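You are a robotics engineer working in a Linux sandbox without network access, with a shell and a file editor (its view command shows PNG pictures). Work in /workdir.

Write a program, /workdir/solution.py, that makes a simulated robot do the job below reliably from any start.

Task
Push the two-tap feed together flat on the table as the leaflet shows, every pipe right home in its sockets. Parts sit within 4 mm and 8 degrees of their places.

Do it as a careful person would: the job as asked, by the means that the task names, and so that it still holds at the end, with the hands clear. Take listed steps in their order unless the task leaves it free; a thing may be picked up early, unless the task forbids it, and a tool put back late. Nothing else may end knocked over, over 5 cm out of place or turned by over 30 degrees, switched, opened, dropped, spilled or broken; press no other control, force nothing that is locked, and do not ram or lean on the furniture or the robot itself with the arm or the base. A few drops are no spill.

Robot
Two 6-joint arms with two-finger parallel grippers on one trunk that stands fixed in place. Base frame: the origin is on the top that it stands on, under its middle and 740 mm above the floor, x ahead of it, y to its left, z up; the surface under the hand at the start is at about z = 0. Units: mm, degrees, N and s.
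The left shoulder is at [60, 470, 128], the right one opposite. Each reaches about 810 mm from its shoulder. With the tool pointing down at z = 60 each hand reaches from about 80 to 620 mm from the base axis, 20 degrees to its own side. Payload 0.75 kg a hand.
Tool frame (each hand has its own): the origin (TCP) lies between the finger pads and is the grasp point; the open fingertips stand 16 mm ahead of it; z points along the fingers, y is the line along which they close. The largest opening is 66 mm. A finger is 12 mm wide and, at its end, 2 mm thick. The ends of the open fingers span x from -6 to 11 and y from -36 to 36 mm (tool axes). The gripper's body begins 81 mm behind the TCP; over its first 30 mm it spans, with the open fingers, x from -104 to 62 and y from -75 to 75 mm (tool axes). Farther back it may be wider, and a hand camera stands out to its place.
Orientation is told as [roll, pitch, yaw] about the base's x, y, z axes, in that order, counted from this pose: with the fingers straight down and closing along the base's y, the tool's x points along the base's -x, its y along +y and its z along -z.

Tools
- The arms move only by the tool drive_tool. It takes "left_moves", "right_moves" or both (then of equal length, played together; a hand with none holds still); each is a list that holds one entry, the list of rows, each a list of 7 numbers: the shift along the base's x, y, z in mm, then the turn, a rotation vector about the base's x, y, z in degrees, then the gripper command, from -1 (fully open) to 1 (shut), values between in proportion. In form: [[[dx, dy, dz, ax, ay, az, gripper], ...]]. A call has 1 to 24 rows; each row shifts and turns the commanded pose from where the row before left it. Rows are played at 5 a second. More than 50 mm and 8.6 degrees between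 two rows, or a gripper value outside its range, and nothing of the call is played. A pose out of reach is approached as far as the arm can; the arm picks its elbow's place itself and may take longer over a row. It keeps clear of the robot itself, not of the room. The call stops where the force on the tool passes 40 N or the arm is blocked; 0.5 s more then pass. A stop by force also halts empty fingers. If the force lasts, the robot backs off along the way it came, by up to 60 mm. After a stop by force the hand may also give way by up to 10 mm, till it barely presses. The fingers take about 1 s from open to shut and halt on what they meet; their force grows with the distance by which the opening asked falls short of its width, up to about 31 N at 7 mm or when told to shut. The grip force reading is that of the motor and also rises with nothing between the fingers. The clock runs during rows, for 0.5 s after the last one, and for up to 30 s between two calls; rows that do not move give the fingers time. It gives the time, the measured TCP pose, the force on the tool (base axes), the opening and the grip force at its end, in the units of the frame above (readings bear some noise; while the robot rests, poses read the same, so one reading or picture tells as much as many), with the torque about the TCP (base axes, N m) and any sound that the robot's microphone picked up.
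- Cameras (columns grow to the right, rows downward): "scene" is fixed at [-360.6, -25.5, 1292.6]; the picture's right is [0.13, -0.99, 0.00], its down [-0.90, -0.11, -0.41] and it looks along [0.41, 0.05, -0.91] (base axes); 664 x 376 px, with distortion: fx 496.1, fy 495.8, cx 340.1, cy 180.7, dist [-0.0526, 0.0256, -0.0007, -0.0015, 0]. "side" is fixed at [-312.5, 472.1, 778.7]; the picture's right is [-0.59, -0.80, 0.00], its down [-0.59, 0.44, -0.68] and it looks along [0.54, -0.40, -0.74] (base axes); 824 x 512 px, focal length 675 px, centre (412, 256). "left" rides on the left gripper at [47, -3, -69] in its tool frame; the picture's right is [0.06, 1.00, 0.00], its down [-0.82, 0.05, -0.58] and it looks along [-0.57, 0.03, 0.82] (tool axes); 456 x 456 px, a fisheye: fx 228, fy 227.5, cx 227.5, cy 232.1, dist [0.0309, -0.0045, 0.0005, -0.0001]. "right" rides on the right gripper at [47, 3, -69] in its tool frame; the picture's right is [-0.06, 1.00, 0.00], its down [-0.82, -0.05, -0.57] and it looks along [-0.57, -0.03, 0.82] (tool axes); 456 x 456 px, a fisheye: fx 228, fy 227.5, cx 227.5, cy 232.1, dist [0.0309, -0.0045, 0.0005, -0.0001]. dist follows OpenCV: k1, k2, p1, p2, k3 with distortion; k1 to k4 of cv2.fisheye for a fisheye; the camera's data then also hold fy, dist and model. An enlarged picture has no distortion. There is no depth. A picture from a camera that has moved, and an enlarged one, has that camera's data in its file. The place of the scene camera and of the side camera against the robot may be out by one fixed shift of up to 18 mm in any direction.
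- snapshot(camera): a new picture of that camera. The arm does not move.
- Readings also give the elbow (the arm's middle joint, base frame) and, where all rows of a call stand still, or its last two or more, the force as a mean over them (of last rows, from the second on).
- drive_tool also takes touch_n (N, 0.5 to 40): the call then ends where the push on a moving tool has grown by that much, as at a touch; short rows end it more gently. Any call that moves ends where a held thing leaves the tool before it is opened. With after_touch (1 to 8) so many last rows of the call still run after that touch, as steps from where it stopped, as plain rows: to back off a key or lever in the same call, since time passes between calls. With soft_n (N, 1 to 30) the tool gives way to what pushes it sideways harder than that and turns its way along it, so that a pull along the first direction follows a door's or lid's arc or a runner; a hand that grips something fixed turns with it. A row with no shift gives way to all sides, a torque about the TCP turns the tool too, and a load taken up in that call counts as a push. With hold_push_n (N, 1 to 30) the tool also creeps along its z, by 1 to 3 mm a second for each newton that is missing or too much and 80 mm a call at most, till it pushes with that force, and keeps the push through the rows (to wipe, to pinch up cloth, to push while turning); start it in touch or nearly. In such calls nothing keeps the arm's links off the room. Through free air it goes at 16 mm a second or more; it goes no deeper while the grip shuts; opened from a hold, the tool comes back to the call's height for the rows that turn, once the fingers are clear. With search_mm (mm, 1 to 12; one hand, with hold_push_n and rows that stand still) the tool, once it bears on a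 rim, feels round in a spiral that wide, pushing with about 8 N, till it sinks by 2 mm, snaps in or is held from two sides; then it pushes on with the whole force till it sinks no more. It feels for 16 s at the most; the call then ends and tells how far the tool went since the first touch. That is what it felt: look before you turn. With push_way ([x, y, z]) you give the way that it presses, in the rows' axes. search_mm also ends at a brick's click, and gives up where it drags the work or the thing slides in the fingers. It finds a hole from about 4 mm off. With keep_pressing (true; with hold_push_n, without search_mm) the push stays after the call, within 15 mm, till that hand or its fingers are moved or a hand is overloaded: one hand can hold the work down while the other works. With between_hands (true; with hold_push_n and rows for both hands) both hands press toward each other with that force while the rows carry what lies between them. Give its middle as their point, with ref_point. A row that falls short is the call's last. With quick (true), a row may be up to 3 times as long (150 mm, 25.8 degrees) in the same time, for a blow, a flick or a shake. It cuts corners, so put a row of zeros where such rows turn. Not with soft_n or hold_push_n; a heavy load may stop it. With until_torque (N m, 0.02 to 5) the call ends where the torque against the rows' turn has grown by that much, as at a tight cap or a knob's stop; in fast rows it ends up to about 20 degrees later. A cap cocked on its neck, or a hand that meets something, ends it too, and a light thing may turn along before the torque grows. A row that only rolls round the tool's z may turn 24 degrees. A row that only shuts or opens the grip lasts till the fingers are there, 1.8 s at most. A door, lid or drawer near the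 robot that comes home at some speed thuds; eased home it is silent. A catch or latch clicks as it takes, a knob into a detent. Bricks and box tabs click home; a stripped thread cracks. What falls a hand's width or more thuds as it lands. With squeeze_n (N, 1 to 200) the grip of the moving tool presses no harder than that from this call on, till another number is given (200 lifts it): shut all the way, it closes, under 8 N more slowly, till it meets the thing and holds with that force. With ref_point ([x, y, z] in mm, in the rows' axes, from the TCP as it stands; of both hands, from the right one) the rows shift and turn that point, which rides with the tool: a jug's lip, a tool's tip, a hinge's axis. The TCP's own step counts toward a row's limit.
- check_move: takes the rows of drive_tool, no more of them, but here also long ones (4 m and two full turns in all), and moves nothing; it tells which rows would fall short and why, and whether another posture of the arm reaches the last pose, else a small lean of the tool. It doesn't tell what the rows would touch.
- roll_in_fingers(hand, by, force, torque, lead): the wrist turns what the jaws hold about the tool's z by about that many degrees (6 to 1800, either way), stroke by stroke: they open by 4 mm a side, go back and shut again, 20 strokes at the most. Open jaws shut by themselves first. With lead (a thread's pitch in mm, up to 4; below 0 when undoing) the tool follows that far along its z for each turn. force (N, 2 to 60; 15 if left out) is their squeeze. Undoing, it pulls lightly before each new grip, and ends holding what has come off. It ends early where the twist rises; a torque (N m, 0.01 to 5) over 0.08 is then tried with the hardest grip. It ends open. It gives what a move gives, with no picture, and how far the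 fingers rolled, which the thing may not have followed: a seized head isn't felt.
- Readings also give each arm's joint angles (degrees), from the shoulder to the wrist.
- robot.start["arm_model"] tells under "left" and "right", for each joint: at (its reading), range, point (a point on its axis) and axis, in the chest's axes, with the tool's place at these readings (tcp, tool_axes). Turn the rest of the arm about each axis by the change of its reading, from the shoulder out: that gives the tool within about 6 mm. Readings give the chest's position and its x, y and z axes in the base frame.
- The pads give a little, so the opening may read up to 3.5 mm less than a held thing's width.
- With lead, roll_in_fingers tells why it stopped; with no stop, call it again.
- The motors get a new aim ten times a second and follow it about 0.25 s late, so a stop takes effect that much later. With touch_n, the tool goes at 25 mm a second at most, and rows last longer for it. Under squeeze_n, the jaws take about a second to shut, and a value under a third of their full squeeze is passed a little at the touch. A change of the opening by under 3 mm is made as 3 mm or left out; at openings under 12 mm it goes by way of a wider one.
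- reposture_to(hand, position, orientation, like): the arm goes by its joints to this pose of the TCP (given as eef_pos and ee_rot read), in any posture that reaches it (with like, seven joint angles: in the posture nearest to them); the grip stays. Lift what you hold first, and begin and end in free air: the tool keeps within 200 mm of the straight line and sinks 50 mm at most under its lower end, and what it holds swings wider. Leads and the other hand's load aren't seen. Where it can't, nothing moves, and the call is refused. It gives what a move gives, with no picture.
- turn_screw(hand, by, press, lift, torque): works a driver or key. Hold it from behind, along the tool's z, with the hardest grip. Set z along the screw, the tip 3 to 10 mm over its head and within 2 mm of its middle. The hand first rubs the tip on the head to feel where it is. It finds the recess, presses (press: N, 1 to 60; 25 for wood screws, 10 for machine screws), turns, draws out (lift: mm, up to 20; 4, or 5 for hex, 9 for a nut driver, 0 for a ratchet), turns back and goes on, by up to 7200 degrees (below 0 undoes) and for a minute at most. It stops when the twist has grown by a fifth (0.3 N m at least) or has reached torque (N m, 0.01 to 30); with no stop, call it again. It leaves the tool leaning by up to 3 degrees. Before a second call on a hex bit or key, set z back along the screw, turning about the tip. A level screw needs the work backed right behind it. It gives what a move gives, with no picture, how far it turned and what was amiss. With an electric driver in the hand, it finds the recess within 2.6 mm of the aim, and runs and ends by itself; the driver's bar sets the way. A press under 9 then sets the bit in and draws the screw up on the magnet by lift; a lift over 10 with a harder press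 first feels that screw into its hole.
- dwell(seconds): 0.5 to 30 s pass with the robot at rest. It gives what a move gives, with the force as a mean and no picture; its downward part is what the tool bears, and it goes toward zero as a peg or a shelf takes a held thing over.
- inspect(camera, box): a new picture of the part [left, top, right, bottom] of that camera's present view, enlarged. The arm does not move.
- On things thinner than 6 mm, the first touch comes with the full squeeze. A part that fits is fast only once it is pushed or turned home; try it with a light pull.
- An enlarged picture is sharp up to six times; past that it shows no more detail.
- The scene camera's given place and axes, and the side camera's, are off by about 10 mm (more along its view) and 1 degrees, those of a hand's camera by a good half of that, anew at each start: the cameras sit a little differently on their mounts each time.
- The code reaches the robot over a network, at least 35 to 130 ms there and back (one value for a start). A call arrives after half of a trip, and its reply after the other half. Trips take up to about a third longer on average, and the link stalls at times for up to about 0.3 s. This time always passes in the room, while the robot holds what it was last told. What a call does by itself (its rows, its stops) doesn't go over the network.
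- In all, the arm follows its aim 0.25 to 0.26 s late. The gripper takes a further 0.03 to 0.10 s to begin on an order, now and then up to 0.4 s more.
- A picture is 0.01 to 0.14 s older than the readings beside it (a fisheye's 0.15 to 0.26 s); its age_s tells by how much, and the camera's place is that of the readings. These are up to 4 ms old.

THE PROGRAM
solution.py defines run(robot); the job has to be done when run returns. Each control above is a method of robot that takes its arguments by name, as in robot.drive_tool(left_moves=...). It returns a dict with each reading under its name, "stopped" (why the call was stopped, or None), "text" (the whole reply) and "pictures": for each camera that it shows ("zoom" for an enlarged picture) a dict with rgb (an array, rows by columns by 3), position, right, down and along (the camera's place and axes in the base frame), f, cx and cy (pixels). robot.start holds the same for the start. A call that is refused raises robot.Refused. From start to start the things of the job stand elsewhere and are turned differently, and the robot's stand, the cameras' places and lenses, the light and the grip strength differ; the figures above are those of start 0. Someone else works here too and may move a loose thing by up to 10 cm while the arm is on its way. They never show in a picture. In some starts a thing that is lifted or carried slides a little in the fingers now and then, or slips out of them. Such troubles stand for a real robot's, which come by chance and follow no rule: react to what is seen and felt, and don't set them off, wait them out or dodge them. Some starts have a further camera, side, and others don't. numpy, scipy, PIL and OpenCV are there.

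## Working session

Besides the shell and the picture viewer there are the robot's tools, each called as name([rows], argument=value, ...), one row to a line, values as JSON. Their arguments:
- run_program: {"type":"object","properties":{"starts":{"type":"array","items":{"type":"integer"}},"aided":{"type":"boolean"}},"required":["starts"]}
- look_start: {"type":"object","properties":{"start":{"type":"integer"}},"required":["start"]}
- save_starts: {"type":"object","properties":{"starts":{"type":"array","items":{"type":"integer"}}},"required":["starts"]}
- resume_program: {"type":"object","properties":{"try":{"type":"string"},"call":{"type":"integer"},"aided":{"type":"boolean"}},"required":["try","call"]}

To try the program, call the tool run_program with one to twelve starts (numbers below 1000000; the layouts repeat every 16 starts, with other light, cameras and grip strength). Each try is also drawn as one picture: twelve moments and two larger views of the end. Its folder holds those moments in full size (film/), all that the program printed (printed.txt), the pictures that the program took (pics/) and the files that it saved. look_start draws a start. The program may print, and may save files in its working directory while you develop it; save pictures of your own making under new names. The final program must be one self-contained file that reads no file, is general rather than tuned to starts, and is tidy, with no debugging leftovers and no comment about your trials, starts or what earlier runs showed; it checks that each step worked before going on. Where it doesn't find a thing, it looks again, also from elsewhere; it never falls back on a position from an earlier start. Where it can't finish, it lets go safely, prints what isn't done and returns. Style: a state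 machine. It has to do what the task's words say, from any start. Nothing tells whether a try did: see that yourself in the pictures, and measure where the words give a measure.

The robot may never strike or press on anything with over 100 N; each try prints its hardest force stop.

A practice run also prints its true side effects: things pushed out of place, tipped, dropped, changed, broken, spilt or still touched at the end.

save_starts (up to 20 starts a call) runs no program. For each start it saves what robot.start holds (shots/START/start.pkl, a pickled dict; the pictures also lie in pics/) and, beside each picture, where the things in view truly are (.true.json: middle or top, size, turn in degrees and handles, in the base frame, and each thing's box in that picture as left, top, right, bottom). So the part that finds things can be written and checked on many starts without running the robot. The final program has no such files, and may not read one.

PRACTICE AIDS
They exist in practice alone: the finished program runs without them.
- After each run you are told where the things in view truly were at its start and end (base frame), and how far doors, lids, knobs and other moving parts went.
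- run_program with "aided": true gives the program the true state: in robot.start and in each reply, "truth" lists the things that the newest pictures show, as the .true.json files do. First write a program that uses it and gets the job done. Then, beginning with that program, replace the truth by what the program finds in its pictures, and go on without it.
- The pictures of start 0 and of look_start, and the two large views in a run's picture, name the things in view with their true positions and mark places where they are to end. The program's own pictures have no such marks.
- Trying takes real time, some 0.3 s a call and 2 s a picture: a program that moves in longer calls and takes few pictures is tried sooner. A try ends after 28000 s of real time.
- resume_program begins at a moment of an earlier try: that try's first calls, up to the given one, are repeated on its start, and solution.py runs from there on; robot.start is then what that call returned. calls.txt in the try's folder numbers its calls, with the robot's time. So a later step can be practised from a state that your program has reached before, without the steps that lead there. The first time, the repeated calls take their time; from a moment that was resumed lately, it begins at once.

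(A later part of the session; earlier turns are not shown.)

View /workdir/tmp/v1.png

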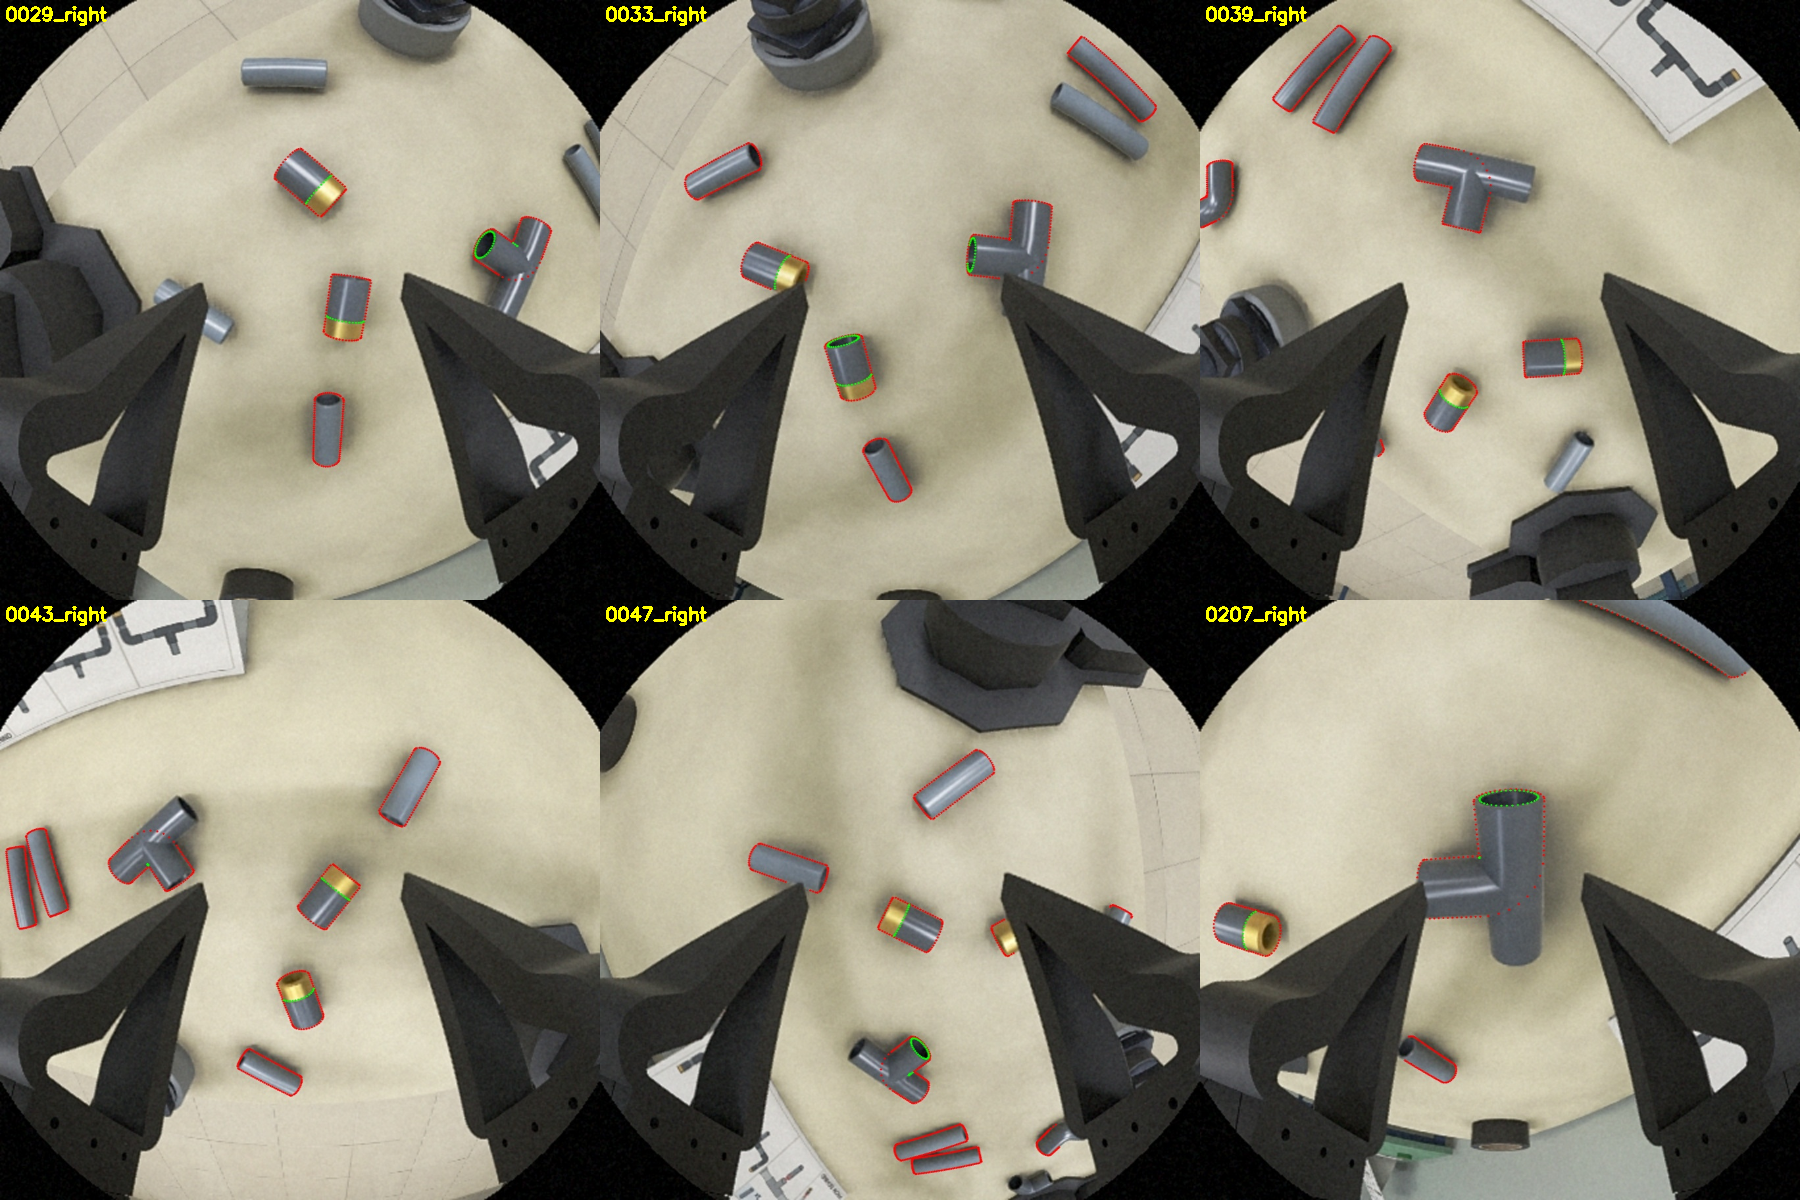

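```bash
cd /workdir; cat parts/40_pictures.py
```

```text
# ---------------------------------------------------------------- pictures

FINGER_CORNER = np.array([8.0, FULL_OPENING / 2 + 0.5, 16.0])
FINGER_FACES = np.array([[0, -1, -0.02, -0.3], [0, 1, 0.3, 7], [1, 0, 0.27, 12.4], [-1, 0, 0.22, 4],
                         [0, 0, 1, 16], [0, 0, -1, 85]])
MAST_BALLS = np.array([[0, 0, 4, 56], [0, 0, 30, 52], [0, 0, 70, 40]]
                      + [[0.28 * (60 - z), 0, z, 30] for z in range(100, 600, 20)], float)
COLUMN_BALLS = np.array([[*shoulder(side)[:2], z, 68] for side in (1, -1) for z in (70, 125)])
PLINTH_BALLS = np.array([[*(shoulder(side)[:2] + (x, y)), z, radius] for side in (1, -1) for x, y, z, radius in
                         [(0, 0, 40, 107), *itertools.product((-95, -162), (-35, 35), [50], [42])]])
PATCH, WIDE_PATCH = (np.dstack(np.meshgrid(*[np.arange(-size, size + 1, 2.5)] * 2, [0.0])) for size in (70, 180))


def camera_frame(shot):
    axes = np.column_stack([shot["right"], shot["down"], shot["along"]])
    return frame(shot["position"], rot(rotvec(axes)))


def meets_balls(eye, rays, balls):
    offset = balls[:, :3] - eye
    along = rays @ offset.T
    return np.any((along > 0) & (length(offset) ** 2 - along ** 2 < balls[:, 3] ** 2), 1)


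def meets_solid(eye, rays, faces):
    """Which rays meet a convex solid; each face is an outward normal and a distance."""
    slope = rays @ faces[:, :3].T + 1e-12
    reach = (faces[:, 3] - faces[:, :3] @ eye) / slope
    return np.where(slope < 0, reach, 0).max(1) < np.where(slope > 0, reach, np.inf).min(1)


def meets_fingers(eye, rays, T, opening):
    left, right = (meets_solid(apply(inverse(T), eye) * mirror - opening / 2 * EY, rays @ T[:3, :3] * mirror,
                               FINGER_FACES + [0, 0, 0, 1]) for mirror in ([1, 1, 1], [1, -1, 1]))
    return left | right


def summit(score, steps):
    """Where each row of `score` peaks, between the steps, and the nearest step's index."""
    index, row = np.clip(score.argmax(1), 1, len(steps) - 2), np.arange(len(score))
    a, b, c = score[row, index - 1], score[row, index], score[row, index + 1]
    between = np.clip(0.5 * (a - c) / np.minimum(a - 2 * b + c, -1e-9), -1, 1)
    return steps[index] + between * (steps[1] - steps[0]), index


def unclipped(rgb):
    """A picture with the table's colour put back where wide stretches are washed out, and where that is."""
    smooth = cv2.GaussianBlur(rgb, (0, 0), 1.5)
    warm = smooth[..., :2].max(2)
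    washed = cv2.dilate(cv2.erode(1.0 * (warm > 247), np.ones((13, 13))), np.ones((23, 23))) > 0
    sound = smooth[(warm > 120) & (warm < 245)] + 1
    ratios = np.percentile(sound / sound[:, 2:], 70, axis=0) if len(sound) else 1
    restored = np.maximum(rgb, rgb[..., 2:] * ratios)
    return np.where(washed[..., None] & (rgb > 242), restored, rgb).astype(np.float32), washed


class Picture:
    """A hand camera's fisheye picture. The parts are bluer than the table, their brass is yellower."""

    def __init__(self, shot, arm):
        self.arm, self.joints = arm, arm.joints
        self.rgb, self.washed = unclipped(shot["rgb"].astype(np.float32))
        self.distortion = shot["dist"]
        self.focal, self.centre = np.array([shot["f"], shot["fy"]]), np.array([shot["cx"], shot["cy"]])
        smooth = cv2.GaussianBlur(self.rgb, (0, 0), 1.0)
        self.hue = np.log(smooth[..., :2].mean(2) + 6) - np.log(smooth[..., 2] + 6)
        self.light = smooth.mean(2)
        self.pixels = np.dstack(np.meshgrid(*map(np.arange, self.light.shape[::-1]))).astype(float)
        radius = length(self.pixels - self.centre)
        lit = cv2.erode((self.light > 20).astype(np.uint8), np.ones((3, 3))) > 0
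        self.inside = (radius < np.percentile(radius[lit], 99.8) - 5).astype(np.uint8)
        self.labels = None
        self.update_pose()

    def update_pose(self):
        self.T = self.arm.tool_at(self.joints) @ self.arm.mount
        self.eye = self.T[:3, 3]

    def stretch(self, angle):
        return np.polyval([*self.distortion[::-1], 1], angle ** 2)

    def project(self, points):
        local = (points - self.eye) @ self.T[:3, :3]
        angle = np.minimum(np.arctan2(length(local[..., :2]), local[..., 2]), 1.6)[..., None]
        return unit(local[..., :2]) * angle * self.stretch(angle) * self.focal + self.centre

    def rays(self, pixels):
        plane = (np.asarray(pixels, float) - self.centre) / self.focal
        angle = seen = length(plane)[..., None]
        for _ in range(4):
            angle = seen / self.stretch(angle)
        return np.concatenate([unit(plane) * np.sin(angle), np.cos(angle)], -1) @ self.T[:3, :3].T

    def on_plane(self, pixels, z):
        rays = self.rays(pixels)
        return self.eye + rays * (self.eye[2] - z) / np.maximum(-rays[..., 2:], 0.05)

    @staticmethod
    def sample(image, pixels, mode=cv2.INTER_LINEAR, outside=0):
        if not pixels.size:
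            return np.zeros(pixels.shape[:-1], image.dtype)
        grid = np.clip(pixels, -1e4, 1e4).astype(np.float32).reshape(len(pixels), -1, 2)
        values = cv2.remap(image, grid, None, mode, borderMode=cv2.BORDER_CONSTANT, borderValue=outside)
        return values.reshape(pixels.shape[:-1] + image.shape[2:])

    def label_at(self, pixels):
        return self.sample(self.labels, pixels, cv2.INTER_NEAREST, HIDDEN)

    def classify(self, hidden):
        """Labels each pixel; `hidden` tells which rays end on something known that is not a part."""
        rays = self.rays(self.pixels[1::3, 1::3])
        masked = hidden(self.eye, rays.reshape(-1, 3)).reshape(rays.shape[:2]) | (rays[..., 2] > -0.3)
        masked = cv2.resize(masked.astype(np.uint8), self.light.shape[::-1], interpolation=cv2.INTER_NEAREST)
        shown = (masked == 0) & (self.inside > 0)
        bright = shown & (self.light > 0.6 * np.percentile(self.light[self.inside > 0], 80))
        bright = bright if bright.any() else self.inside > 0
        blue = np.percentile(self.hue[bright], 60) - self.hue
        peak = np.minimum(cv2.dilate(blue, np.ones((7, 7))), 0.4)
        base = np.clip(cv2.erode(blue, np.ones((9, 9))), 0, 0.1)
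        self.shade = self.light / np.median(self.light[bright])
        self.labels = np.select([~shown, (peak > 0.16) & (blue > 0.38 * peak + 0.62 * base),
                                 (blue < -0.25) & (self.shade > 0.3), self.shade < 0.35, blue > 0.09],
                                [HIDDEN, GREY, BRASS, HIDDEN, PAPER], TABLE).astype(np.uint8)

    def edges(self, shape, T, others=(), hidden=None):
        """The visible edge points of a shape at T, with their places and directions in the picture."""
        points, tangents, normals, colours, creases = shape.outline(apply(inverse(T), self.eye))
        points, tangents, normals = apply(T, points), tangents @ T[:3, :3].T, normals @ T[:3, :3].T
        pixels, rays = self.project(points), unit(points + 0.9 * normals - self.eye)
        met = np.min([other.hit(at, self.eye, rays) for other, at in [(shape, T), *others]], 0)
        keep = met > length(points - self.eye) + np.where(creases, -5, 1.5)
        keep &= self.sample(self.inside, pixels, cv2.INTER_NEAREST) > 0
        if hidden:
            keep &= ~hidden(self.eye, rays)
        along = unit(self.project(points + 0.1 * tangents) - pixels)
        across = along[:, ::-1] * [-1, 1]
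        scale = 10 * np.sum(across * (self.project(points + 0.1 * normals) - pixels), 1)
        fields = dict(point=points, normal=normals, colour=colours, free=np.isinf(met) & ~creases, pixel=pixels,
                      along=along, across=across * np.sign(scale)[:, None], scale=np.abs(scale) + 1e-3)
        return {name: values[keep] for name, values in fields.items()}

    def offsets(self, edges, reach, sharp):
        """How far outside the predicted edges the real ones lie (mm), and how clear each is (0 to 1)."""
        spread = np.maximum(reach * edges["scale"], 2.0)[:, None]
        span = min(1.5 * spread.max(), 70) + 5
        steps, row = np.arange(-span, span + 0.1, 0.5 if sharp else 1.0), np.arange(len(spread))
        lines = edges["pixel"][:, None] + steps[:, None] * edges["across"][:, None]
        strips = lines[:, :, None] + np.array([-1.5, 0, 1.5])[:, None] * edges["along"][:, None, None]
        inside = gaussian_filter1d(self.sample(self.inside, lines, cv2.INTER_NEAREST) * 1.0, 3, axis=1) > 0.97
        window = np.exp(-0.5 * (steps / spread) ** 2) * (np.abs(steps) < 1.5 * spread) * inside
        if sharp:
            colour = self.sample(self.rgb, strips, cv2.INTER_CUBIC).mean(2)
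            slope = 2 * length(gaussian_filter1d(colour, 1.6, axis=1, order=1)
                               - gaussian_filter1d(colour, 5, axis=1, order=1))
            _, index = summit(slope * window, steps)
            between, _ = summit(np.take_along_axis(slope, index[:, None] + [-1, 0, 1], 1), np.array([-0.5, 0, 0.5]))
            clear = np.clip((slope[row, index] - 2) / 6, 0, 1) * inside[row, index]
            return (steps[index] + between) / edges["scale"], clear
        slope = gaussian_filter1d(self.sample(self.hue, strips).mean(2), 1.5, axis=1, order=1)
        slope *= np.where(edges["colour"] == BRASS, -1, 1)[:, None]
        slope *= np.clip(self.sample(self.light, lines) / 25 - 1, 0, 1)
        found, index = summit(slope * window, steps)
        clear = np.clip((slope[row, index] - 0.008) / 0.02, 0, 1) * edges["free"] * inside[row, index]
        return found / edges["scale"] + 0.4, clear

    def probes(self, edges, by):
        """Pixels `by` mm outside the free edges (inside, if negative)."""
        return (edges["pixel"] + by * edges["scale"][:, None] * edges["across"])[edges["free"]]

    def support(self, edges, inward=4):
        """How many edge points can be judged, and the shares with the part inside and none outside."""
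        inner, outer = (self.label_at(self.probes(edges, by)) for by in (-inward, 4))
        shown = inner != HIDDEN
        if shown.sum() < 20:
            return 0, 1.0, 1.0
        return shown.sum(), np.isin(inner[shown], (GREY, BRASS)).mean(), (outer != GREY).mean()

    def likeness(self, shape, poses, others):
        """For poses along a straight part's axis: on how many spots of that line the labels are as they should be."""
        spots = apply(poses[len(poses) // 2], [(x, y, 0) for x in range(-90, 91) for y in (-9, -5, 0, 5, 9)])
        pixels, rays = self.project(spots), unit(spots - self.eye)
        labels, glare = self.label_at(pixels), self.sample(self.shade.astype(np.float32), pixels) > 0.95
        rest = np.full(len(rays), np.inf)
        for other, T in others:
            rest = np.minimum(rest, other.hit(T, self.eye, rays))
        usable = (labels != HIDDEN) & (labels != PAPER) & ~(glare & (labels == GREY))
        scores = []
        for T in poses:
            hits = shape.hits(T, self.eye, rays)
            expected = np.where(hits.min(1) < rest, shape.tubes[hits.argmin(1), 7], labels)
            expected[np.isinf(hits.min(1)) & np.isinf(rest)] = TABLE
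            scores.append(np.sum((expected == labels) & usable) / 5)
        return np.array(scores)

    def match(self, blob):
        """The overlap, shape and pose of the part whose silhouette is most like a blob of pixels."""
        cells = (self.on_plane(self.pixels[blob], 15).mean(0) + PATCH).reshape(-1, 3)
        rays, pixels = unit(cells - self.eye), self.project(cells)
        filled = self.sample(blob.astype(np.uint8), pixels, cv2.INTER_NEAREST) > 0
        brass = filled & (self.label_at(pixels) == BRASS)
        if filled.sum() < 100:
            return 0, None, None
        centre = cells[filled].mean(0)

        def attempt(shape, yaw):
            T = flat(*centre[:2], shape.radius, yaw)
            T = shifted(T, -T[:3, :3] @ shape.balls[:, :3].mean(0))
            T = shifted(T, centre - cells[np.isfinite(shape.hit(T, self.eye, rays))].mean(0))
            covered = np.isfinite(shape.hit(T, self.eye, rays, swell=0.5))
            return (covered & filled).sum() / (covered | filled).sum(), shape, T

        def best(shape, yaws):
            return max((attempt(shape, yaw) for yaw in yaws), key=lambda entry: entry[0])

        if brass.sum() > 0.1 * filled.sum():
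            rough = [attempt(SOCKET, heading(cells[brass].mean(0) - centre))]
        else:
            along = heading(np.linalg.svd(cells[filled] - centre, full_matrices=False)[2][0])
            rough = [attempt(LONG_PIPE, along), attempt(SHORT_PIPE, along),
                     best(TEE, along + np.arange(0, 360, 30)), best(ELBOW, along + np.arange(15, 360, 30))]
        _, shape, T = max(rough, key=lambda entry: entry[0])
        return best(shape, heading(T[:3, 0]) + np.arange(-18, 19, 3))

    def misses(self, pixels, known):
        """Which pixels lie beside all the `known` shapes and poses."""
        rays, beside = self.rays(pixels), np.ones(pixels.shape[:-1], bool)
        for shape, T in known:
            near = beside & meets_balls(self.eye, rays, np.array([[*T[:3, 3], 65]]))
            beside[near] = np.isinf(shape.hit(T, self.eye, rays[near], swell=2))
        return beside

    def seek(self, shape, known):
        """How well, and at what pose, a shape fits best near the camera, though it may touch things or stand."""
        cells = np.r_[self.eye[:2], shape.radius] + WIDE_PATCH
        pixels = self.project(cells.reshape(-1, 3))
        labels = np.where(self.misses(pixels, known), self.label_at(pixels), TABLE).reshape(cells.shape[:2])

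        def attempt(T):
            rays = unit(np.r_[T[:2, 3], shape.radius] + PATCH - self.eye).reshape(-1, 3)
            hits = shape.hits(T, self.eye, rays).reshape(*PATCH.shape[:2], -1)
            covered = np.isfinite(hits.min(2)).astype(np.uint8)
            ring = cv2.dilate(covered, np.ones((7, 7))) > cv2.dilate(covered, np.ones((3, 3)))
            expected = np.where(covered, shape.tubes[hits.argmin(2), 7], TABLE)
            weights = 0.7 * covered / covered.sum() + 0.3 * ring / ring.sum()
            kernels = {label: weights * (expected == label) for label in (TABLE, GREY, BRASS)}
            kernels[HIDDEN] = 0.85 * weights * covered * abs(T[2, 0])  # an upright bore is dark
            score = sum(cv2.filter2D(1.0 * (labels == label), -1, kernel, borderType=cv2.BORDER_CONSTANT)
                        for label, kernel in kernels.items())
            return score.max(), frame((*cells.reshape(-1, 3)[score.argmax(), :2], T[2, 3]), T[:3, :3])

        poses = [flat(*self.eye[:2], shape.radius, yaw) for yaw in range(0, 360, 10)]
        if shape in (SOCKET, SHORT_PIPE):
            poses += [frame((*self.eye[:2], shape.reach), rot(tilt * EY)) for tilt in (90, -90)]
        return max((attempt(attempt(T)[1]) for T in poses), key=lambda entry: entry[0])

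    def strangers(self, known):
        """Overlaps, shapes and poses of whole parts in view that the `known` ones don't account for."""
        rest = np.isin(self.labels, (GREY, BRASS))
        rest[rest] = self.misses(self.pixels[rest], known)
        for operation, size in ((cv2.MORPH_CLOSE, 5), (cv2.MORPH_OPEN, 3)):
            rest = cv2.morphologyEx(rest.astype(np.uint8), operation, np.ones((size, size)))
        count, blobs, sizes, spots = cv2.connectedComponentsWithStats(rest)
        found = []
        for index in range(1, count):
            distance = length(self.on_plane(spots[index], 15) - self.eye)
            area = sizes[index, 4] * (distance / self.focal[0]) ** 2
            if distance > 1.9 * self.eye[2] or not 600 < area < 9000:
                continue
            blob = (blobs == index).astype(np.uint8)
            ring = cv2.dilate(blob, np.ones((13, 13))) > cv2.dilate(blob, np.ones((7, 7)))
            glare = np.median(self.light[blob > 0]) > 1.05 * np.median(self.light[ring])
            if (self.labels[ring] == TABLE).mean() > 0.4 and (self.labels[ring] == HIDDEN).mean() < 0.06 and not glare:
                found.append(self.match(blob > 0))
        return sorted((match for match in found if match[0] > 0.8), key=lambda match: -match[0])


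def find_mount(arm, pictures):
    """The camera's true place on the hand, from the corners of the open fingertips, or None."""
    light = np.max([picture.rgb.mean(2) / np.percentile(picture.rgb.mean(2), 80) for picture in pictures], 0)
    picture, tool, rays = pictures[-1], arm.tool_at(pictures[-1].joints), []
    for side in (-1, 1):
        expected = picture.project(apply(tool, FINGER_CORNER * [1, side, 1]))
        pixels = expected + np.dstack(np.meshgrid(*[np.arange(-45, 45, 0.25)] * 2))
        patch = picture.sample(light.astype(np.float32), pixels, cv2.INTER_CUBIC)
        dark = pixels[patch < (np.percentile(patch, 5) + np.percentile(patch, 70)) / 2]
        rays.append(picture.rays(dark[np.argmin(dark @ [0.5 * side, 1])]) @ tool[:3, :3])
    normal = unit(np.cross(*rays))
    turn = rot(np.degrees(np.cross(unit(EY - normal[1] * normal), EY)))
    rays = np.array(rays) @ turn.T
    ranges = np.linalg.lstsq(np.c_[-rays[0], rays[1]], 2 * FINGER_CORNER[1] * EY, rcond=None)[0]
    mount = frame(FINGER_CORNER * [1, 0, 1] - ranges @ rays / 2, turn @ arm.mount[:3, :3])
    change = difference(mount, arm.given_mount)
    return mount if length(change[:3]) < 22 and length(change[3:]) < 2.5 else None


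class Leaflet:
    """The standing leaflet: a tent whose frame lies in the middle of its front foot, x pointing back."""

    WIDTH, DEPTH, HEIGHT, LEAN = 420.0, 195.0, 268.0, np.radians(20)

    def __init__(self, T):
        self.T = T
        cosine, sine = np.cos(self.LEAN), np.sin(self.LEAN)
        self.faces = np.array([[-cosine, 0, sine, 0], [cosine, 0, sine, cosine * self.DEPTH], [0, 0, 1, self.HEIGHT],
                               [0, 1, 0, self.WIDTH / 2], [0, -1, 0, self.WIDTH / 2]])

    def gap(self, balls):
        beyond = apply(inverse(self.T), balls[:, :3]) @ self.faces[:, :3].T - self.faces[:, 3]
        pair = np.c_[beyond[:, :3].max(1), beyond[:, 3:].max(1)]
        return (length(np.maximum(pair, 0)) + np.minimum(pair.max(1), 0) - balls[:, 3]).min()

    def meets(self, eye, rays):
        return meets_solid(apply(inverse(self.T), eye), rays @ self.T[:3, :3], np.vstack([self.faces, [0, 0, -1, 0]]))

    @classmethod
    def find(cls, pictures, cell=4.0):
        """Looks for a straight foot with printed paper behind it and bare table in front and beside it."""
        grid = np.dstack(np.meshgrid(np.arange(-500, 700, cell), np.arange(-600, 600, cell), [0.0]))
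        votes = np.zeros(grid.shape[:2], np.float32)
        for picture in pictures:
            picture.update_pose()
            shade = picture.shade * picture.rgb.mean(2) / np.maximum(picture.light, 1)
            blank = cv2.morphologyEx(shade, cv2.MORPH_CLOSE, np.ones((7, 7)))
            table = (picture.labels == TABLE) & ~picture.washed
            ink = (shade < 0.6 * blank) & (blank > 0.7) & (cv2.blur(table * 1.0, (9, 9)) < 0.1) & (picture.inside > 0)
            white = np.isin(picture.labels, (PAPER, GREY)) | picture.washed & (picture.labels == TABLE)
            printed = (cv2.blur(ink * 1.0, (45, 45)) > 0.012) & white
            votes += picture.sample((1.0 * printed - table).astype(np.float32), picture.project(grid))
        votes = np.clip(votes, -1, 1)
        offsets = cell * np.dstack(np.meshgrid(*[np.arange(-64, 65)] * 2, [0.0]))

        def best(yaw):
            back, aside = np.moveaxis(np.abs(offsets @ rot(yaw * EZ) - 30 * EX)[..., :2], 2, 0)
            inner = np.clip((30 - back) / cell + 0.5, 0, 1) * np.clip((cls.WIDTH / 2 - aside) / cell + 0.5, 0, 1)
            outer = (offsets @ toward(yaw) > -25) & (offsets @ toward(yaw) < 60) & (aside < cls.WIDTH / 2 + 25)
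            kernel = (2 * inner - outer).astype(np.float32)
            score = cv2.filter2D(votes, -1, kernel, borderType=cv2.BORDER_CONSTANT) / np.abs(kernel).sum()
            score[(grid - 150 * EX) @ toward(yaw) < 0] = -1
            return score.max(), yaw, grid.reshape(-1, 3)[score.argmax()]

        yaw = max(map(best, range(0, 360, 6)), key=lambda entry: entry[0])[1]
        score, yaw, foot = max(map(best, range(yaw - 5, yaw + 6)), key=lambda entry: entry[0])
        return cls(flat(*foot, yaw)) if score > 0.5 else None
```

```bash
cd /workdir; cat parts/30_shapes.py; cat src/rec.py; ls runs/051_start6003 | head; ls tmp/*.py | tr '\n' ' '
```

```text
# ---------------------------------------------------------------- the parts and the leaflet's plan

PIPE_RADIUS, FITTING_RADIUS, BORE_RADIUS = 13.0, 16.0, 13.3
TABLE, GREY, BRASS, PAPER, HIDDEN = range(5)


class Shape:
    """A kind of part, made of level tubes. A port is the frame of an open end, x pointing out."""

    def __init__(self, name, radius):
        self.name, self.radius, self.is_pipe = name, radius, radius == PIPE_RADIUS
        self.ports, self.depths, self.tubes = [], [], np.zeros((0, 8))
        self.sides, self.rims = np.zeros((0, 8)), np.zeros((0, 14))
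        self.balls = NO_BALLS

    @property
    def reach(self):
        """The distance from the origin to the first port."""
        return length(self.ports[0][:3, 3])

    def tube(self, start, end, colour=GREY, thinner=0.0, overlap=0.0):
        span, radius = length(end - start), self.radius - thinner
        axis, count = (end - start) / span, max(1, round(span / 2.5))
        along = np.linspace(start, end, 2 * count + 1)[1::2]
        self.tubes = np.vstack([self.tubes, [*(start - overlap * axis), *(end + overlap * axis), radius, colour]])
        self.sides = np.vstack([self.sides, np.c_[along, np.tile([*axis, radius, colour], (count, 1))]])
        inside = np.linspace(start, end, 2 + int(span / 10))
        self.balls = np.vstack([self.balls, np.c_[inside, np.full(len(inside), radius)]])
        return self

    def rim(self, port, back, radius, slopes, colour=GREY, crease=False):
        """A round edge between two faces whose normals lean outward by `slopes`."""
        turn = np.radians(np.arange(5, 360, 10))[:, None]
        axis, out = port[:3, 0], np.cos(turn) * port[:3, 1] + np.sin(turn) * EZ
        normals = [np.cos(slope) * out + np.sin(slope) * axis for slope in np.radians(slopes)]
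        rows = np.c_[port[:3, 3] - back * axis + radius * out, np.cross(axis, out), np.hstack(normals),
                     np.tile([colour, crease], (len(out), 1))]
        self.rims = np.vstack([self.rims, rows])
        return self

    def end(self, port, chamfer, colour=GREY, thinner=0.0):
        self.rim(port, chamfer, self.radius - thinner, (0, 45), colour)
        return self.rim(port, 0, self.radius - thinner - chamfer, (45, 90), colour)

    def opening(self, distance, angle, depth=0.0):
        port = flat(*distance * toward(angle), angle)
        self.ports.append(port)
        self.depths.append(depth)
        if self.is_pipe:
            return self.end(port, 1.2)
        return self.end(port, 0.6).rim(port, 0, BORE_RADIUS, (90, 90), crease=True)

    def outline(self, eye):
        """Points, tangents, outward normals, colours and crease flags of the edges seen from `eye`."""
        axis, radius = self.sides[:, 3:6], self.sides[:, 6:7]
        sight = eye - self.sides[:, :3]
        sight -= axis * np.sum(sight * axis, 1, keepdims=True)
        cosine = np.minimum(radius / np.maximum(length(sight), 1e-6)[:, None], 1)
        across = np.sqrt(1 - cosine ** 2) * np.cross(axis, unit(sight))
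        normals = np.vstack([cosine * unit(sight) + across, cosine * unit(sight) - across])
        sides = np.vstack([self.sides, self.sides])
        sight = unit(eye - self.rims[:, :3])
        first, second = np.sum(sight * self.rims[:, 6:9], 1), np.sum(sight * self.rims[:, 9:12], 1)
        rims = self.rims[np.where(self.rims[:, 13] > 0, first > 0.2, first * second < 0)]
        outward = unit(np.cross(rims[:, 3:6], eye - rims[:, :3]))
        outward *= np.sign(np.sum(outward * (rims[:, 6:9] + rims[:, 9:12]), 1, keepdims=True))
        return (np.vstack([sides[:, :3] + sides[:, 6:7] * normals, rims[:, :3]]),
                np.vstack([sides[:, 3:6], rims[:, 3:6]]), np.vstack([normals, outward]),
                np.r_[sides[:, 7], rims[:, 12]], np.r_[np.zeros(len(sides)), rims[:, 13]] > 0)

    def hits(self, T, eye, rays, swell=0.0):
        """How far each ray from `eye` runs before it meets each tube of this shape placed at T."""
        start, end = self.tubes[:, :3], self.tubes[:, 3:6]
        axis, offset, rays = unit(end - start), apply(inverse(T), eye) - start, rays @ T[:3, :3]
        along, slope = np.sum(offset * axis, 1), rays @ axis.T + 1e-12
        a, b = np.maximum(1 - slope ** 2, 1e-9), rays @ offset.T - slope * along
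        square = b * b - a * (length(offset) ** 2 - along ** 2 - (self.tubes[:, 6] + swell) ** 2)
        root = np.sqrt(np.maximum(square, 0))
        caps = (-swell - along) / slope, (length(end - start) + swell - along) / slope
        enter = np.maximum((-b - root) / a, np.minimum(*caps))
        leave = np.minimum((-b + root) / a, np.maximum(*caps))
        return np.where((square > 0) & (enter < leave) & (leave > 0), enter, np.inf)

    def hit(self, T, eye, rays, swell=0.0):
        return self.hits(T, eye, rays, swell).min(1)


def pipe_shape(name, span):
    body = (span / 2 - 1.2) * EX
    return Shape(name, PIPE_RADIUS).tube(-body, body).opening(span / 2, 0).opening(span / 2, 180)


def elbow_shape(bend=16.5):
    shape = Shape("elbow", FITTING_RADIUS).tube(bend * EX, 46.4 * EX).tube(bend * EY, 46.4 * EY)
    arc = [bend * (EX + EY + toward(angle)) for angle in np.linspace(180, 270, 9)]
    for start, end in zip(arc, arc[1:]):
        shape.tube(start, end, overlap=1.6)
    return shape.opening(47, 0, 29).opening(47, 90, 29)


LONG_PIPE, SHORT_PIPE, ELBOW = pipe_shape("long pipe", 100), pipe_shape("short pipe", 70), elbow_shape()
TEE = (Shape("tee", FITTING_RADIUS).tube(-45.4 * EX, 45.4 * EX).tube(0 * EY, 46.4 * EY)
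       .opening(46, 0, 28).opening(46, 180, 28).opening(47, 90, 27.7))
SOCKET = (Shape("socket", FITTING_RADIUS).tube(-23.4 * EX, 9 * EX).tube(9 * EX, 23 * EX, BRASS, 0.3)
          .opening(24, 180, 22.8).end(frame(24 * EX), 1.0, BRASS, 0.3)
          .rim(frame(9 * EX), 0, FITTING_RADIUS, (0, 0), crease=True))
KIT = {TEE: 1, LONG_PIPE: 2, ELBOW: 2, SHORT_PIPE: 3, SOCKET: 2}


"""dev harness: records every call"""
import pickle,time,numpy as np,cv2
class Recorder:
    def __init__(s,robot,keep=True):
        s._r=robot; s.start=robot.start; s.Refused=robot.Refused; s.log=[]; s.truth=robot.start.get('truth'); s.keep=keep
    def __getattr__(s,name):
        f=getattr(s._r,name)
        def call(**kw):
            r=f(**kw)
            if r.get('truth') is not None and r.get('pictures'): s.truth=r['truth']
            c={k:v for k,v in r.items() if k!='pictures'}
            c['pictures']={k:dict(p,rgb=cv2.imencode('.png',np.ascontiguousarray(p['rgb']))[1]) for k,p in (r.get('pictures') or {}).items()} if s.keep else {}
            s.log.append((name,kw,c)); return r
        return call
    def save(s,name='rec.pkl'): pickle.dump((s.start,s.log),open(name,'wb'))
def load(path):
    start,log=pickle.load(open(path,'rb'))
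    for n,kw,r in log:
        for p in r['pictures'].values(): p['rgb']=cv2.imdecode(p['rgb'],1)
    return start,log
calls.txt
film
film.png
log.txt
ov
pics
points.pkl
printed.txt
rec.pkl
solution.py
tmp/acc.py tmp/align_test.py tmp/all.py tmp/band.py tmp/bands.py tmp/base.py tmp/body.py tmp/body10.py tmp/body2.py tmp/body3.py tmp/body4.py tmp/body5.py tmp/body6.py tmp/body7.py tmp/body8.py tmp/body9.py tmp/camstats.py tmp/cart.py tmp/chaos_solution.py tmp/crop.py tmp/depths.py tmp/dims.py tmp/e1.py tmp/e10.py tmp/e11.py tmp/e12.py tmp/e13.py tmp/e14.py tmp/e15.py tmp/e16.py tmp/e17.py tmp/e18.py tmp/e19.py tmp/e2.py tmp/e20.py tmp/e21.py tmp/e22.py tmp/e23.py tmp/e24.py tmp/e25.py tmp/e26.py tmp/e27.py tmp/e28.py tmp/e28b.py tmp/e3.py tmp/e4.py tmp/e5.py tmp/e6.py tmp/e7.py tmp/e8.py tmp/e9.py tmp/entries.py tmp/feed_cat.py tmp/final.py tmp/final_039.py tmp/final_048.py tmp/final_050.py tmp/fing.py tmp/fitbase.py tmp/insp.py tmp/jl.py tmp/k1.py tmp/k2.py tmp/k3.py tmp/kfit.py tmp/kinerr.py tmp/lab1.py tmp/mock.py tmp/mock2.py tmp/moved.py tmp/near.py tmp/nud.py tmp/o5212.py tmp/plan.py tmp/pos.py tmp/r5213.py tmp/r5213b.py tmp/r5213c.py tmp/relerr.py tmp/seek_test.py tmp/seek_test2.py tmp/short.py tmp/small.py tmp/sock.py tmp/sock2.py tmp/stub_solution.py tmp/surv.py tmp/t1.py tmp/t2.py tmp/t3.py tmp/t4.py tmp/t5.py tmp/t6.py tmp/t7.py tmp/t8.py tmp/track.py tmp/truepose.py tmp/usable.py tmp/why.py 
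```

```bash
cd /workdir; cat parts/80_rig.py; cat src/dv.py
```

```text
# ---------------------------------------------------------------- moving, looking, taking and letting go

class Rig:
    """Moves the arms and looks through their cameras, keeping the map up to date."""

    def __init__(self, robot):
        self.robot = robot
        self.arms = [Arm(name, index, robot.start) for index, name in enumerate(("left", "right"))]
        self.map = Map(self.arms)
        self.planner = Planner(self.map)

    def play(self, rows, **options):
        """Plays each given arm's rows, all together."""
        count = max(map(len, rows.values()))
        rows = {arm: own + [arm.still()] * (count - len(own)) for arm, own in rows.items()}
        for first in range(0, count, 24):
            try:
                reply = self.robot.drive_tool(**options, **{arm.name + "_moves": [own[first:first + 24]]
                                                            for arm, own in rows.items()})
                trouble = reply["stopped"] or next((key for key in reply if "out of reach" in key), None)
            except self.robot.Refused as refusal:
                reply, trouble = self.robot.dwell(seconds=0.5), refusal
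            for arm in self.arms:
                arm.read(reply)
                if arm.held and arm.opening < 2 * arm.held.shape.radius - 8:
                    part = self.map.detach(arm)
                    trouble = f"the {part.shape.name} has left the {arm.name} hand"
                    if not part.fitted:
                        self.map.lose(part)
            if trouble:
                for arm in rows:
                    arm.command = arm.joints
                raise Setback(f"a move was cut short: {trouble}")

    def follow(self, arm, path, pace):
        self.play({arm: arm.rows(path, pace)})
        arm.learn()

    def travel(self, arm, joints):
        if np.abs(joints - arm.joints).max() > 1:
            self.follow(arm, self.planner.route(arm, joints), 35)

    def rest(self, arm):
        if np.abs(resting(arm) - arm.joints).max() > 4:
            self.travel(arm, resting(arm))

    def reach(self, arm, T, tolerance=1.5, tries=3, pace=18):
        """Goes straight to T, in several tries if need be; returns by how much it is still missed."""
        for _ in range(tries):
            self.follow(arm, [arm.joints_to(T)], pace)
            miss = difference(T, arm.tool)
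            miss = max(length(miss[:3]), length(miss[3:]))
            if miss < tolerance or miss > 15:
                break
        return miss

    def press(self, paths, pace):
        """Leads tools through poses that they may be kept from; the push grows only with the way that is left."""
        self.play({arm: arm.rows([arm.joints_to(T) for T in poses], pace) for arm, poses in paths.items()})

    def relax(self, *arms):
        """Takes the strain out of arms that have been pushing."""
        self.play({arm: arm.rows_to(arm.joints - arm.sag) for arm in arms})

    def shoot(self, arm):
        shot = self.robot.snapshot(camera=arm.name)["pictures"][arm.name]
        arm.read_picture(shot)
        picture = Picture(shot, arm)
        picture.classify(self.map.hidden)
        return picture

    def look(self, *arms, search=SEARCH):
        pictures = [self.shoot(arm) for arm in arms]
        self.map.observe(pictures, search=search)
        return pictures

    def look_at(self, arm, point, height):
        """Looks down on a point of the table, if the arm can get there; returns the pictures taken."""
        joints = self.planner.view_of(arm, point, height)
        if joints is None:
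            return []
        self.rest(self.planner.other(arm))
        self.travel(arm, joints)
        return self.look(arm)

    def take(self, grip, part):
        """Makes sure from above that a part is still there, and shuts the fingers on it."""
        arm, name, planned = grip.arm, part.shape.name, part.T
        arm.open_to(grip.opening)
        for height in (HOVER, HOVER - 15):
            self.travel(arm, arm.joints_to(above(part.T @ grip.T, height)))
            self.look(arm)
            if part.local is None or length(difference(part.T, planned)) > 20:
                raise Setback(f"the {name} is not where it was")
            if part.seen > 15 and part.agreement > 0.3:
                break
        else:
            raise Setback(f"the {name} is not clearly seen")
        if part.loose and not self.planner.has_room(grip, part.T, self.planner.obstacles(arm, [part]), TIGHTEST - 1):
            raise Setback(f"there is no room for the fingers round the {name}")
        pose = part.T @ grip.T
        self.planner.shunned.append((arm, pose))
        if self.reach(arm, above(pose, 32), 4, 2) > 12 or self.reach(arm, pose) > 3 and self.reach(arm, pose, 3) > 4:
            raise Setback(f"the fingers did not get down to the {name}")
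        self.planner.shunned.pop()
        arm.open_to(0)
        self.play({arm: [arm.still()]})
        if abs(arm.opening + 1.2 - 2 * part.shape.radius) > 2.8:
            raise Setback(f"the fingers missed the {name}")
        self.map.attach(part, arm)

    def rise(self, *arms):
        self.play({arm: arm.rows([arm.joints_to(above(arm.tool))], 18) for arm in arms})
        for arm in arms:
            arm.learn()

    def open_fingers(self, arm):
        if arm.held:
            self.map.detach(arm)
        arm.open_to(np.clip(arm.opening + 16, 46, FULL_OPENING))
        self.play({arm: [arm.still()]})

    def let_go(self, *arms):
        for arm in arms:
            self.open_fingers(arm)
        self.rise(*arms)

    def carry_to(self, arm, T):
        """Takes what an arm holds through the air, and looks whether it has slid in the fingers."""
        self.travel(arm, arm.joints_to(T))
        self.map.blur(arm.held, SLIDE_SPREAD)
        self.look(arm)

    def put(self, grip, T):
        """Lays what an arm holds on the table at T."""
        arm, part, pose = grip.arm, grip.arm.held, T @ grip.T
        self.carry_to(arm, above(pose))
        balls = placed(pose @ part.local, part.shape.balls)
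        lowest = (balls[:, 2] - balls[:, 3]).min()
        pose = shifted(pose, np.r_[(T - pose @ part.local)[:2, 3], max(-0.5 - lowest, -3)])
        if gaps(placed(T, part.shape.balls), self.planner.obstacles(arm)).min() < 5:
            raise Setback(f"the place for the {part.shape.name} is not free")
        self.reach(arm, above(pose, 15), tries=1)
        self.reach(arm, pose, 2.5, 2)
        self.let_go(arm)
        self.look(arm)


import numpy as np,cv2
from mont import mont
np.set_printoptions(precision=1,suppress=True,linewidth=200)
NAMES={'long pipe':'long pipe','short pipe':'short pipe','feed elbow':'elbow','feed tee':'tee','brass-ended socket':'socket'}
def true_origin(t):
    c=np.array(t['centre'],float); a=np.radians(t['yaw']); u=np.array([np.cos(a),np.sin(a),0]); v=np.array([-u[1],u[0],0])
    return c-15.5*v if t['name']=='feed tee' else c-15.5*(u+v) if t['name']=='feed elbow' else c
def part_error(part,truth):
    c=[true_origin(t) for t in truth if NAMES.get(t['name'])==part.shape.name]
    return min((part.T[:3,3]-x for x in c),key=np.linalg.norm) if c else np.full(3,np.nan)
def overlay(M,pic,scale=2,labels=False,gamma=1):
    im=((pic.rgb[...,::-1].clip(0,255)/255)**gamma*255).astype(np.uint8)
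    if labels and pic.labels is not None:
        col=np.array([[0,0,0],[255,0,0],[0,255,255],[255,255,255],[80,0,80]],np.uint8)[pic.labels]; im=np.where((pic.labels>0)[...,None],im//2+col//2,im)
    im=cv2.resize(im,None,fx=scale,fy=scale,interpolation=cv2.INTER_CUBIC)
    poses={p:p.T for p in M.known}
    for p in M.in_view(pic,poses):
        e=M.edges(pic,p,poses)
        for u,f in zip(e['pixel'],e['free']): cv2.circle(im,tuple(int(round(x)) for x in ((u+.5)*scale-.5)*16),16,(0,0,255) if f else (0,255,0),-1,cv2.LINE_AA,4)
    return im
```

```bash
cd /workdir; cat tmp/surv.py; cat src/ed.py; ls runs/*/rec.pkl | wc -l; df -h /workdir | tail -1; cat parts/50_arm.py
```

```text
import sys,time; sys.path.insert(0,'src')
import rec,load
from dv import *
F=load.load('60')
om=F.Picture.match
def match(s,b):
    r=om(s,b); LOG.append('%s%.2f'%(r[1].name[:2] if r[1] else '?',r[0])); return r
F.Picture.match=match
for path in sys.argv[2:]:
    st,log=rec.load(path); T={}
    for n,kw,r in log:
        for t in r.get('truth') or []: T[(t['name'],tuple(t['centre']))]=t
    T=list(T.values())
    arms=[F.Arm(h,i,st) for i,h in enumerate(('left','right'))]; M=F.Map(arms); A={a.name:a for a in arms}
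    for a in arms:
        S=[r['pictures'][a.name] for n,kw,r in log if n=='snapshot' and kw['camera']==a.name]
        m=F.find_mount(a,S[:3]); m2=F.find_mount(a,S[3:6]); print(a.name,None if m is None else F.difference(m,a.mount),None if m2 is None else F.difference(m2,a.mount)); a.mount=m if m is not None else m2
    pics=[];ims=[];cnt=[];ALL=[]
    for n,kw,r in log:
        if n=='drive_tool':
            for a in arms: a.read(r)
        elif len(pics)<int(sys.argv[1]):
            LOG=[]
            a=A[kw['camera']]; shot=r['pictures'][a.name]; a.read_picture(shot); t=time.time(); p=F.Picture(shot,a); before=a.tool; M.observe([p]); pics.append(p)
            if len(sys.argv)==3: print(len(pics),'%.2f'%(time.time()-t),F.difference(a.tool,before),' '.join('%s%d/%.1f'%(x.shape.name[:2],x.seen,x.agreement) if x.local is not None else '--' for x in M.parts),LOG)
            ims.append(overlay(M,p,1,True)); cnt.append(len(M.known)); ALL+=LOG
    print(path,cnt,'\n',' '.join(ALL),'\n',np.array([part_error(p,T)[:2] for p in M.known]).T,[a.errors for a in arms])
    t=time.time(); L=F.Leaflet.find(pics[:12]); lt=[t for t in T if 'leaflet' in t['name']][0]
    print('leaflet %.2f'%F.Leaflet.score,L and F.apply(L.T,[96.5,0,0]),L and F.heading(L.T[:3,0])-90,lt['centre'],lt['yaw'],'%.1fs'%(time.time()-t))
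mont(ims[:12],4,'tmp/a.png',1)
def sub(p,*pairs):
    p='/workdir/parts/'+[f for f in __import__('os').listdir('/workdir/parts') if f.startswith(str(p))][0]
    s=open(p).read()
    for a,b in pairs:
        assert s.count(a)==1,(p,s.count(a),a); s=s.replace(a,b)
    open(p,'w').write(s)
def between(p,a,b,new):
    p='/workdir/parts/'+[f for f in __import__('os').listdir('/workdir/parts') if f.startswith(str(p))][0]
    s=open(p).read(); i=s.index(a); j=s.index(b,i+1) if b else len(s)
    open(p,'w').write(s[:i]+new+s[j:])
75
/dev/vda        252G   16G   66G  20% /
# ---------------------------------------------------------------- an arm

DEAD_BAND = np.array([0.15, 0.6, 0.34, 0.15, 0.12, 0.15])
BAND_GAIN = np.array([0.08, 0.2, 0.1, 0, 0, 0])


class Arm:
    """One arm. Its true pose is the read one, corrected by `errors`: six joint offsets, a shift and a tilt."""

    def __init__(self, name, index, start):
        self.name, self.side, self.slots = name, 1 - 2 * index, slice(12 * index, 12 * index + 12)
        self.errors, self.held, self.grip = np.zeros(12), None, -1.0
        self.read(start)
        self.given_mount = inverse(forward(self.side, self.joints)[0]) @ camera_frame(start["pictures"][name])
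        self.mount, self.calibrated, self.last_seen = self.given_mount, False, self.tool
        self.command, self.sag, self.band = self.joints, np.zeros(6), DEAD_BAND
        self.way = self.turned = np.zeros(6)

    def read(self, reply):
        roll, pitch, yaw = reply[self.name + "_ee_rot"]
        axes = rot(yaw * EZ) @ rot(pitch * EY) @ rot(roll * EX) @ np.diag([-1.0, 1, -1])
        self.joints = joints_for(self.side, frame(reply[self.name + "_eef_pos"], axes))
        self.opening = reply[self.name + "_grip_width"]

    def read_picture(self, shot):
        self.joints = joints_for(self.side, camera_frame(shot) @ inverse(self.given_mount))

    def tool_at(self, joints, errors=None):
        errors = self.errors if errors is None else errors
        T = forward(self.side, joints + errors[:6])[0]
        return frame(T[:3, 3] + errors[6:9], T[:3, :3] @ rot(errors[9:]))

    @property
    def tool(self):
        return self.tool_at(self.joints)

    def joints_to(self, T):
        """The readings at which the tool truly stands at T."""
        bare = frame(T[:3, 3] - self.errors[6:9], T[:3, :3] @ rot(-self.errors[9:]))
        return joints_for(self.side, bare) - self.errors[:6]

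    def balls(self, joints=None, opening=None):
        joints = self.joints if joints is None else joints
        return arm_balls(self.tool_at(joints), forward(self.side, joints)[1], opening or self.opening)

    def open_to(self, opening):
        self.grip = 1 - 2 * opening / FULL_OPENING

    def still(self):
        return [0.0] * 6 + [self.grip]

    def rows_to(self, command):
        step = difference(*(forward(self.side, q)[0] for q in (command, self.command)))
        count, self.command = int(max(length(step[:3]) / 48, length(step[3:]) / 8.3)) + 1, command
        return [(step / count).tolist() + [self.grip]] * count

    def rows(self, path, pace):
        """Rows that lead the readings along a path of joint angles, ahead of them by the joints' friction."""
        rows, here = [], self.joints
        for target in path:
            change = difference(*(forward(self.side, q)[0] for q in (target, here)))
            count = int(max(length(change[:3]) / pace, length(change[3:]) / 7, np.abs(target - here).max() / 7)) + 1
            way = np.sign(target - here) * (np.abs(target - here) > 0.05)
            self.turned = way * (way * self.way < 0) * (length(change) < 14)
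            self.way = np.where(way, way, self.way)
            for here in np.linspace(here, np.where(way, target, here), count + 1)[1:]:
                rows += self.rows_to(here - self.sag + self.band * way)
            rows.append(self.still())
        return rows + [self.still()] * 2 + self.rows_to(here - self.sag)

    def learn_across(self, T, axis):
        """Takes the sag from how a push along `axis` toward T has strayed sideways."""
        level = shifted(T, axis * ((self.tool - T)[:3, 3] @ axis))
        self.sag = self.sag + self.joints - self.joints_to(level)

    def learn(self):
        """Takes the sag from where a move has ended, and the friction from how a short move back has missed."""
        miss = self.joints - self.command - self.sag
        self.sag = self.sag + miss
        band = self.band - BAND_GAIN * self.turned * miss.clip(-0.4, 0.4)
        self.band = band.clip(0.4 * DEAD_BAND, 1.5 * DEAD_BAND)
```

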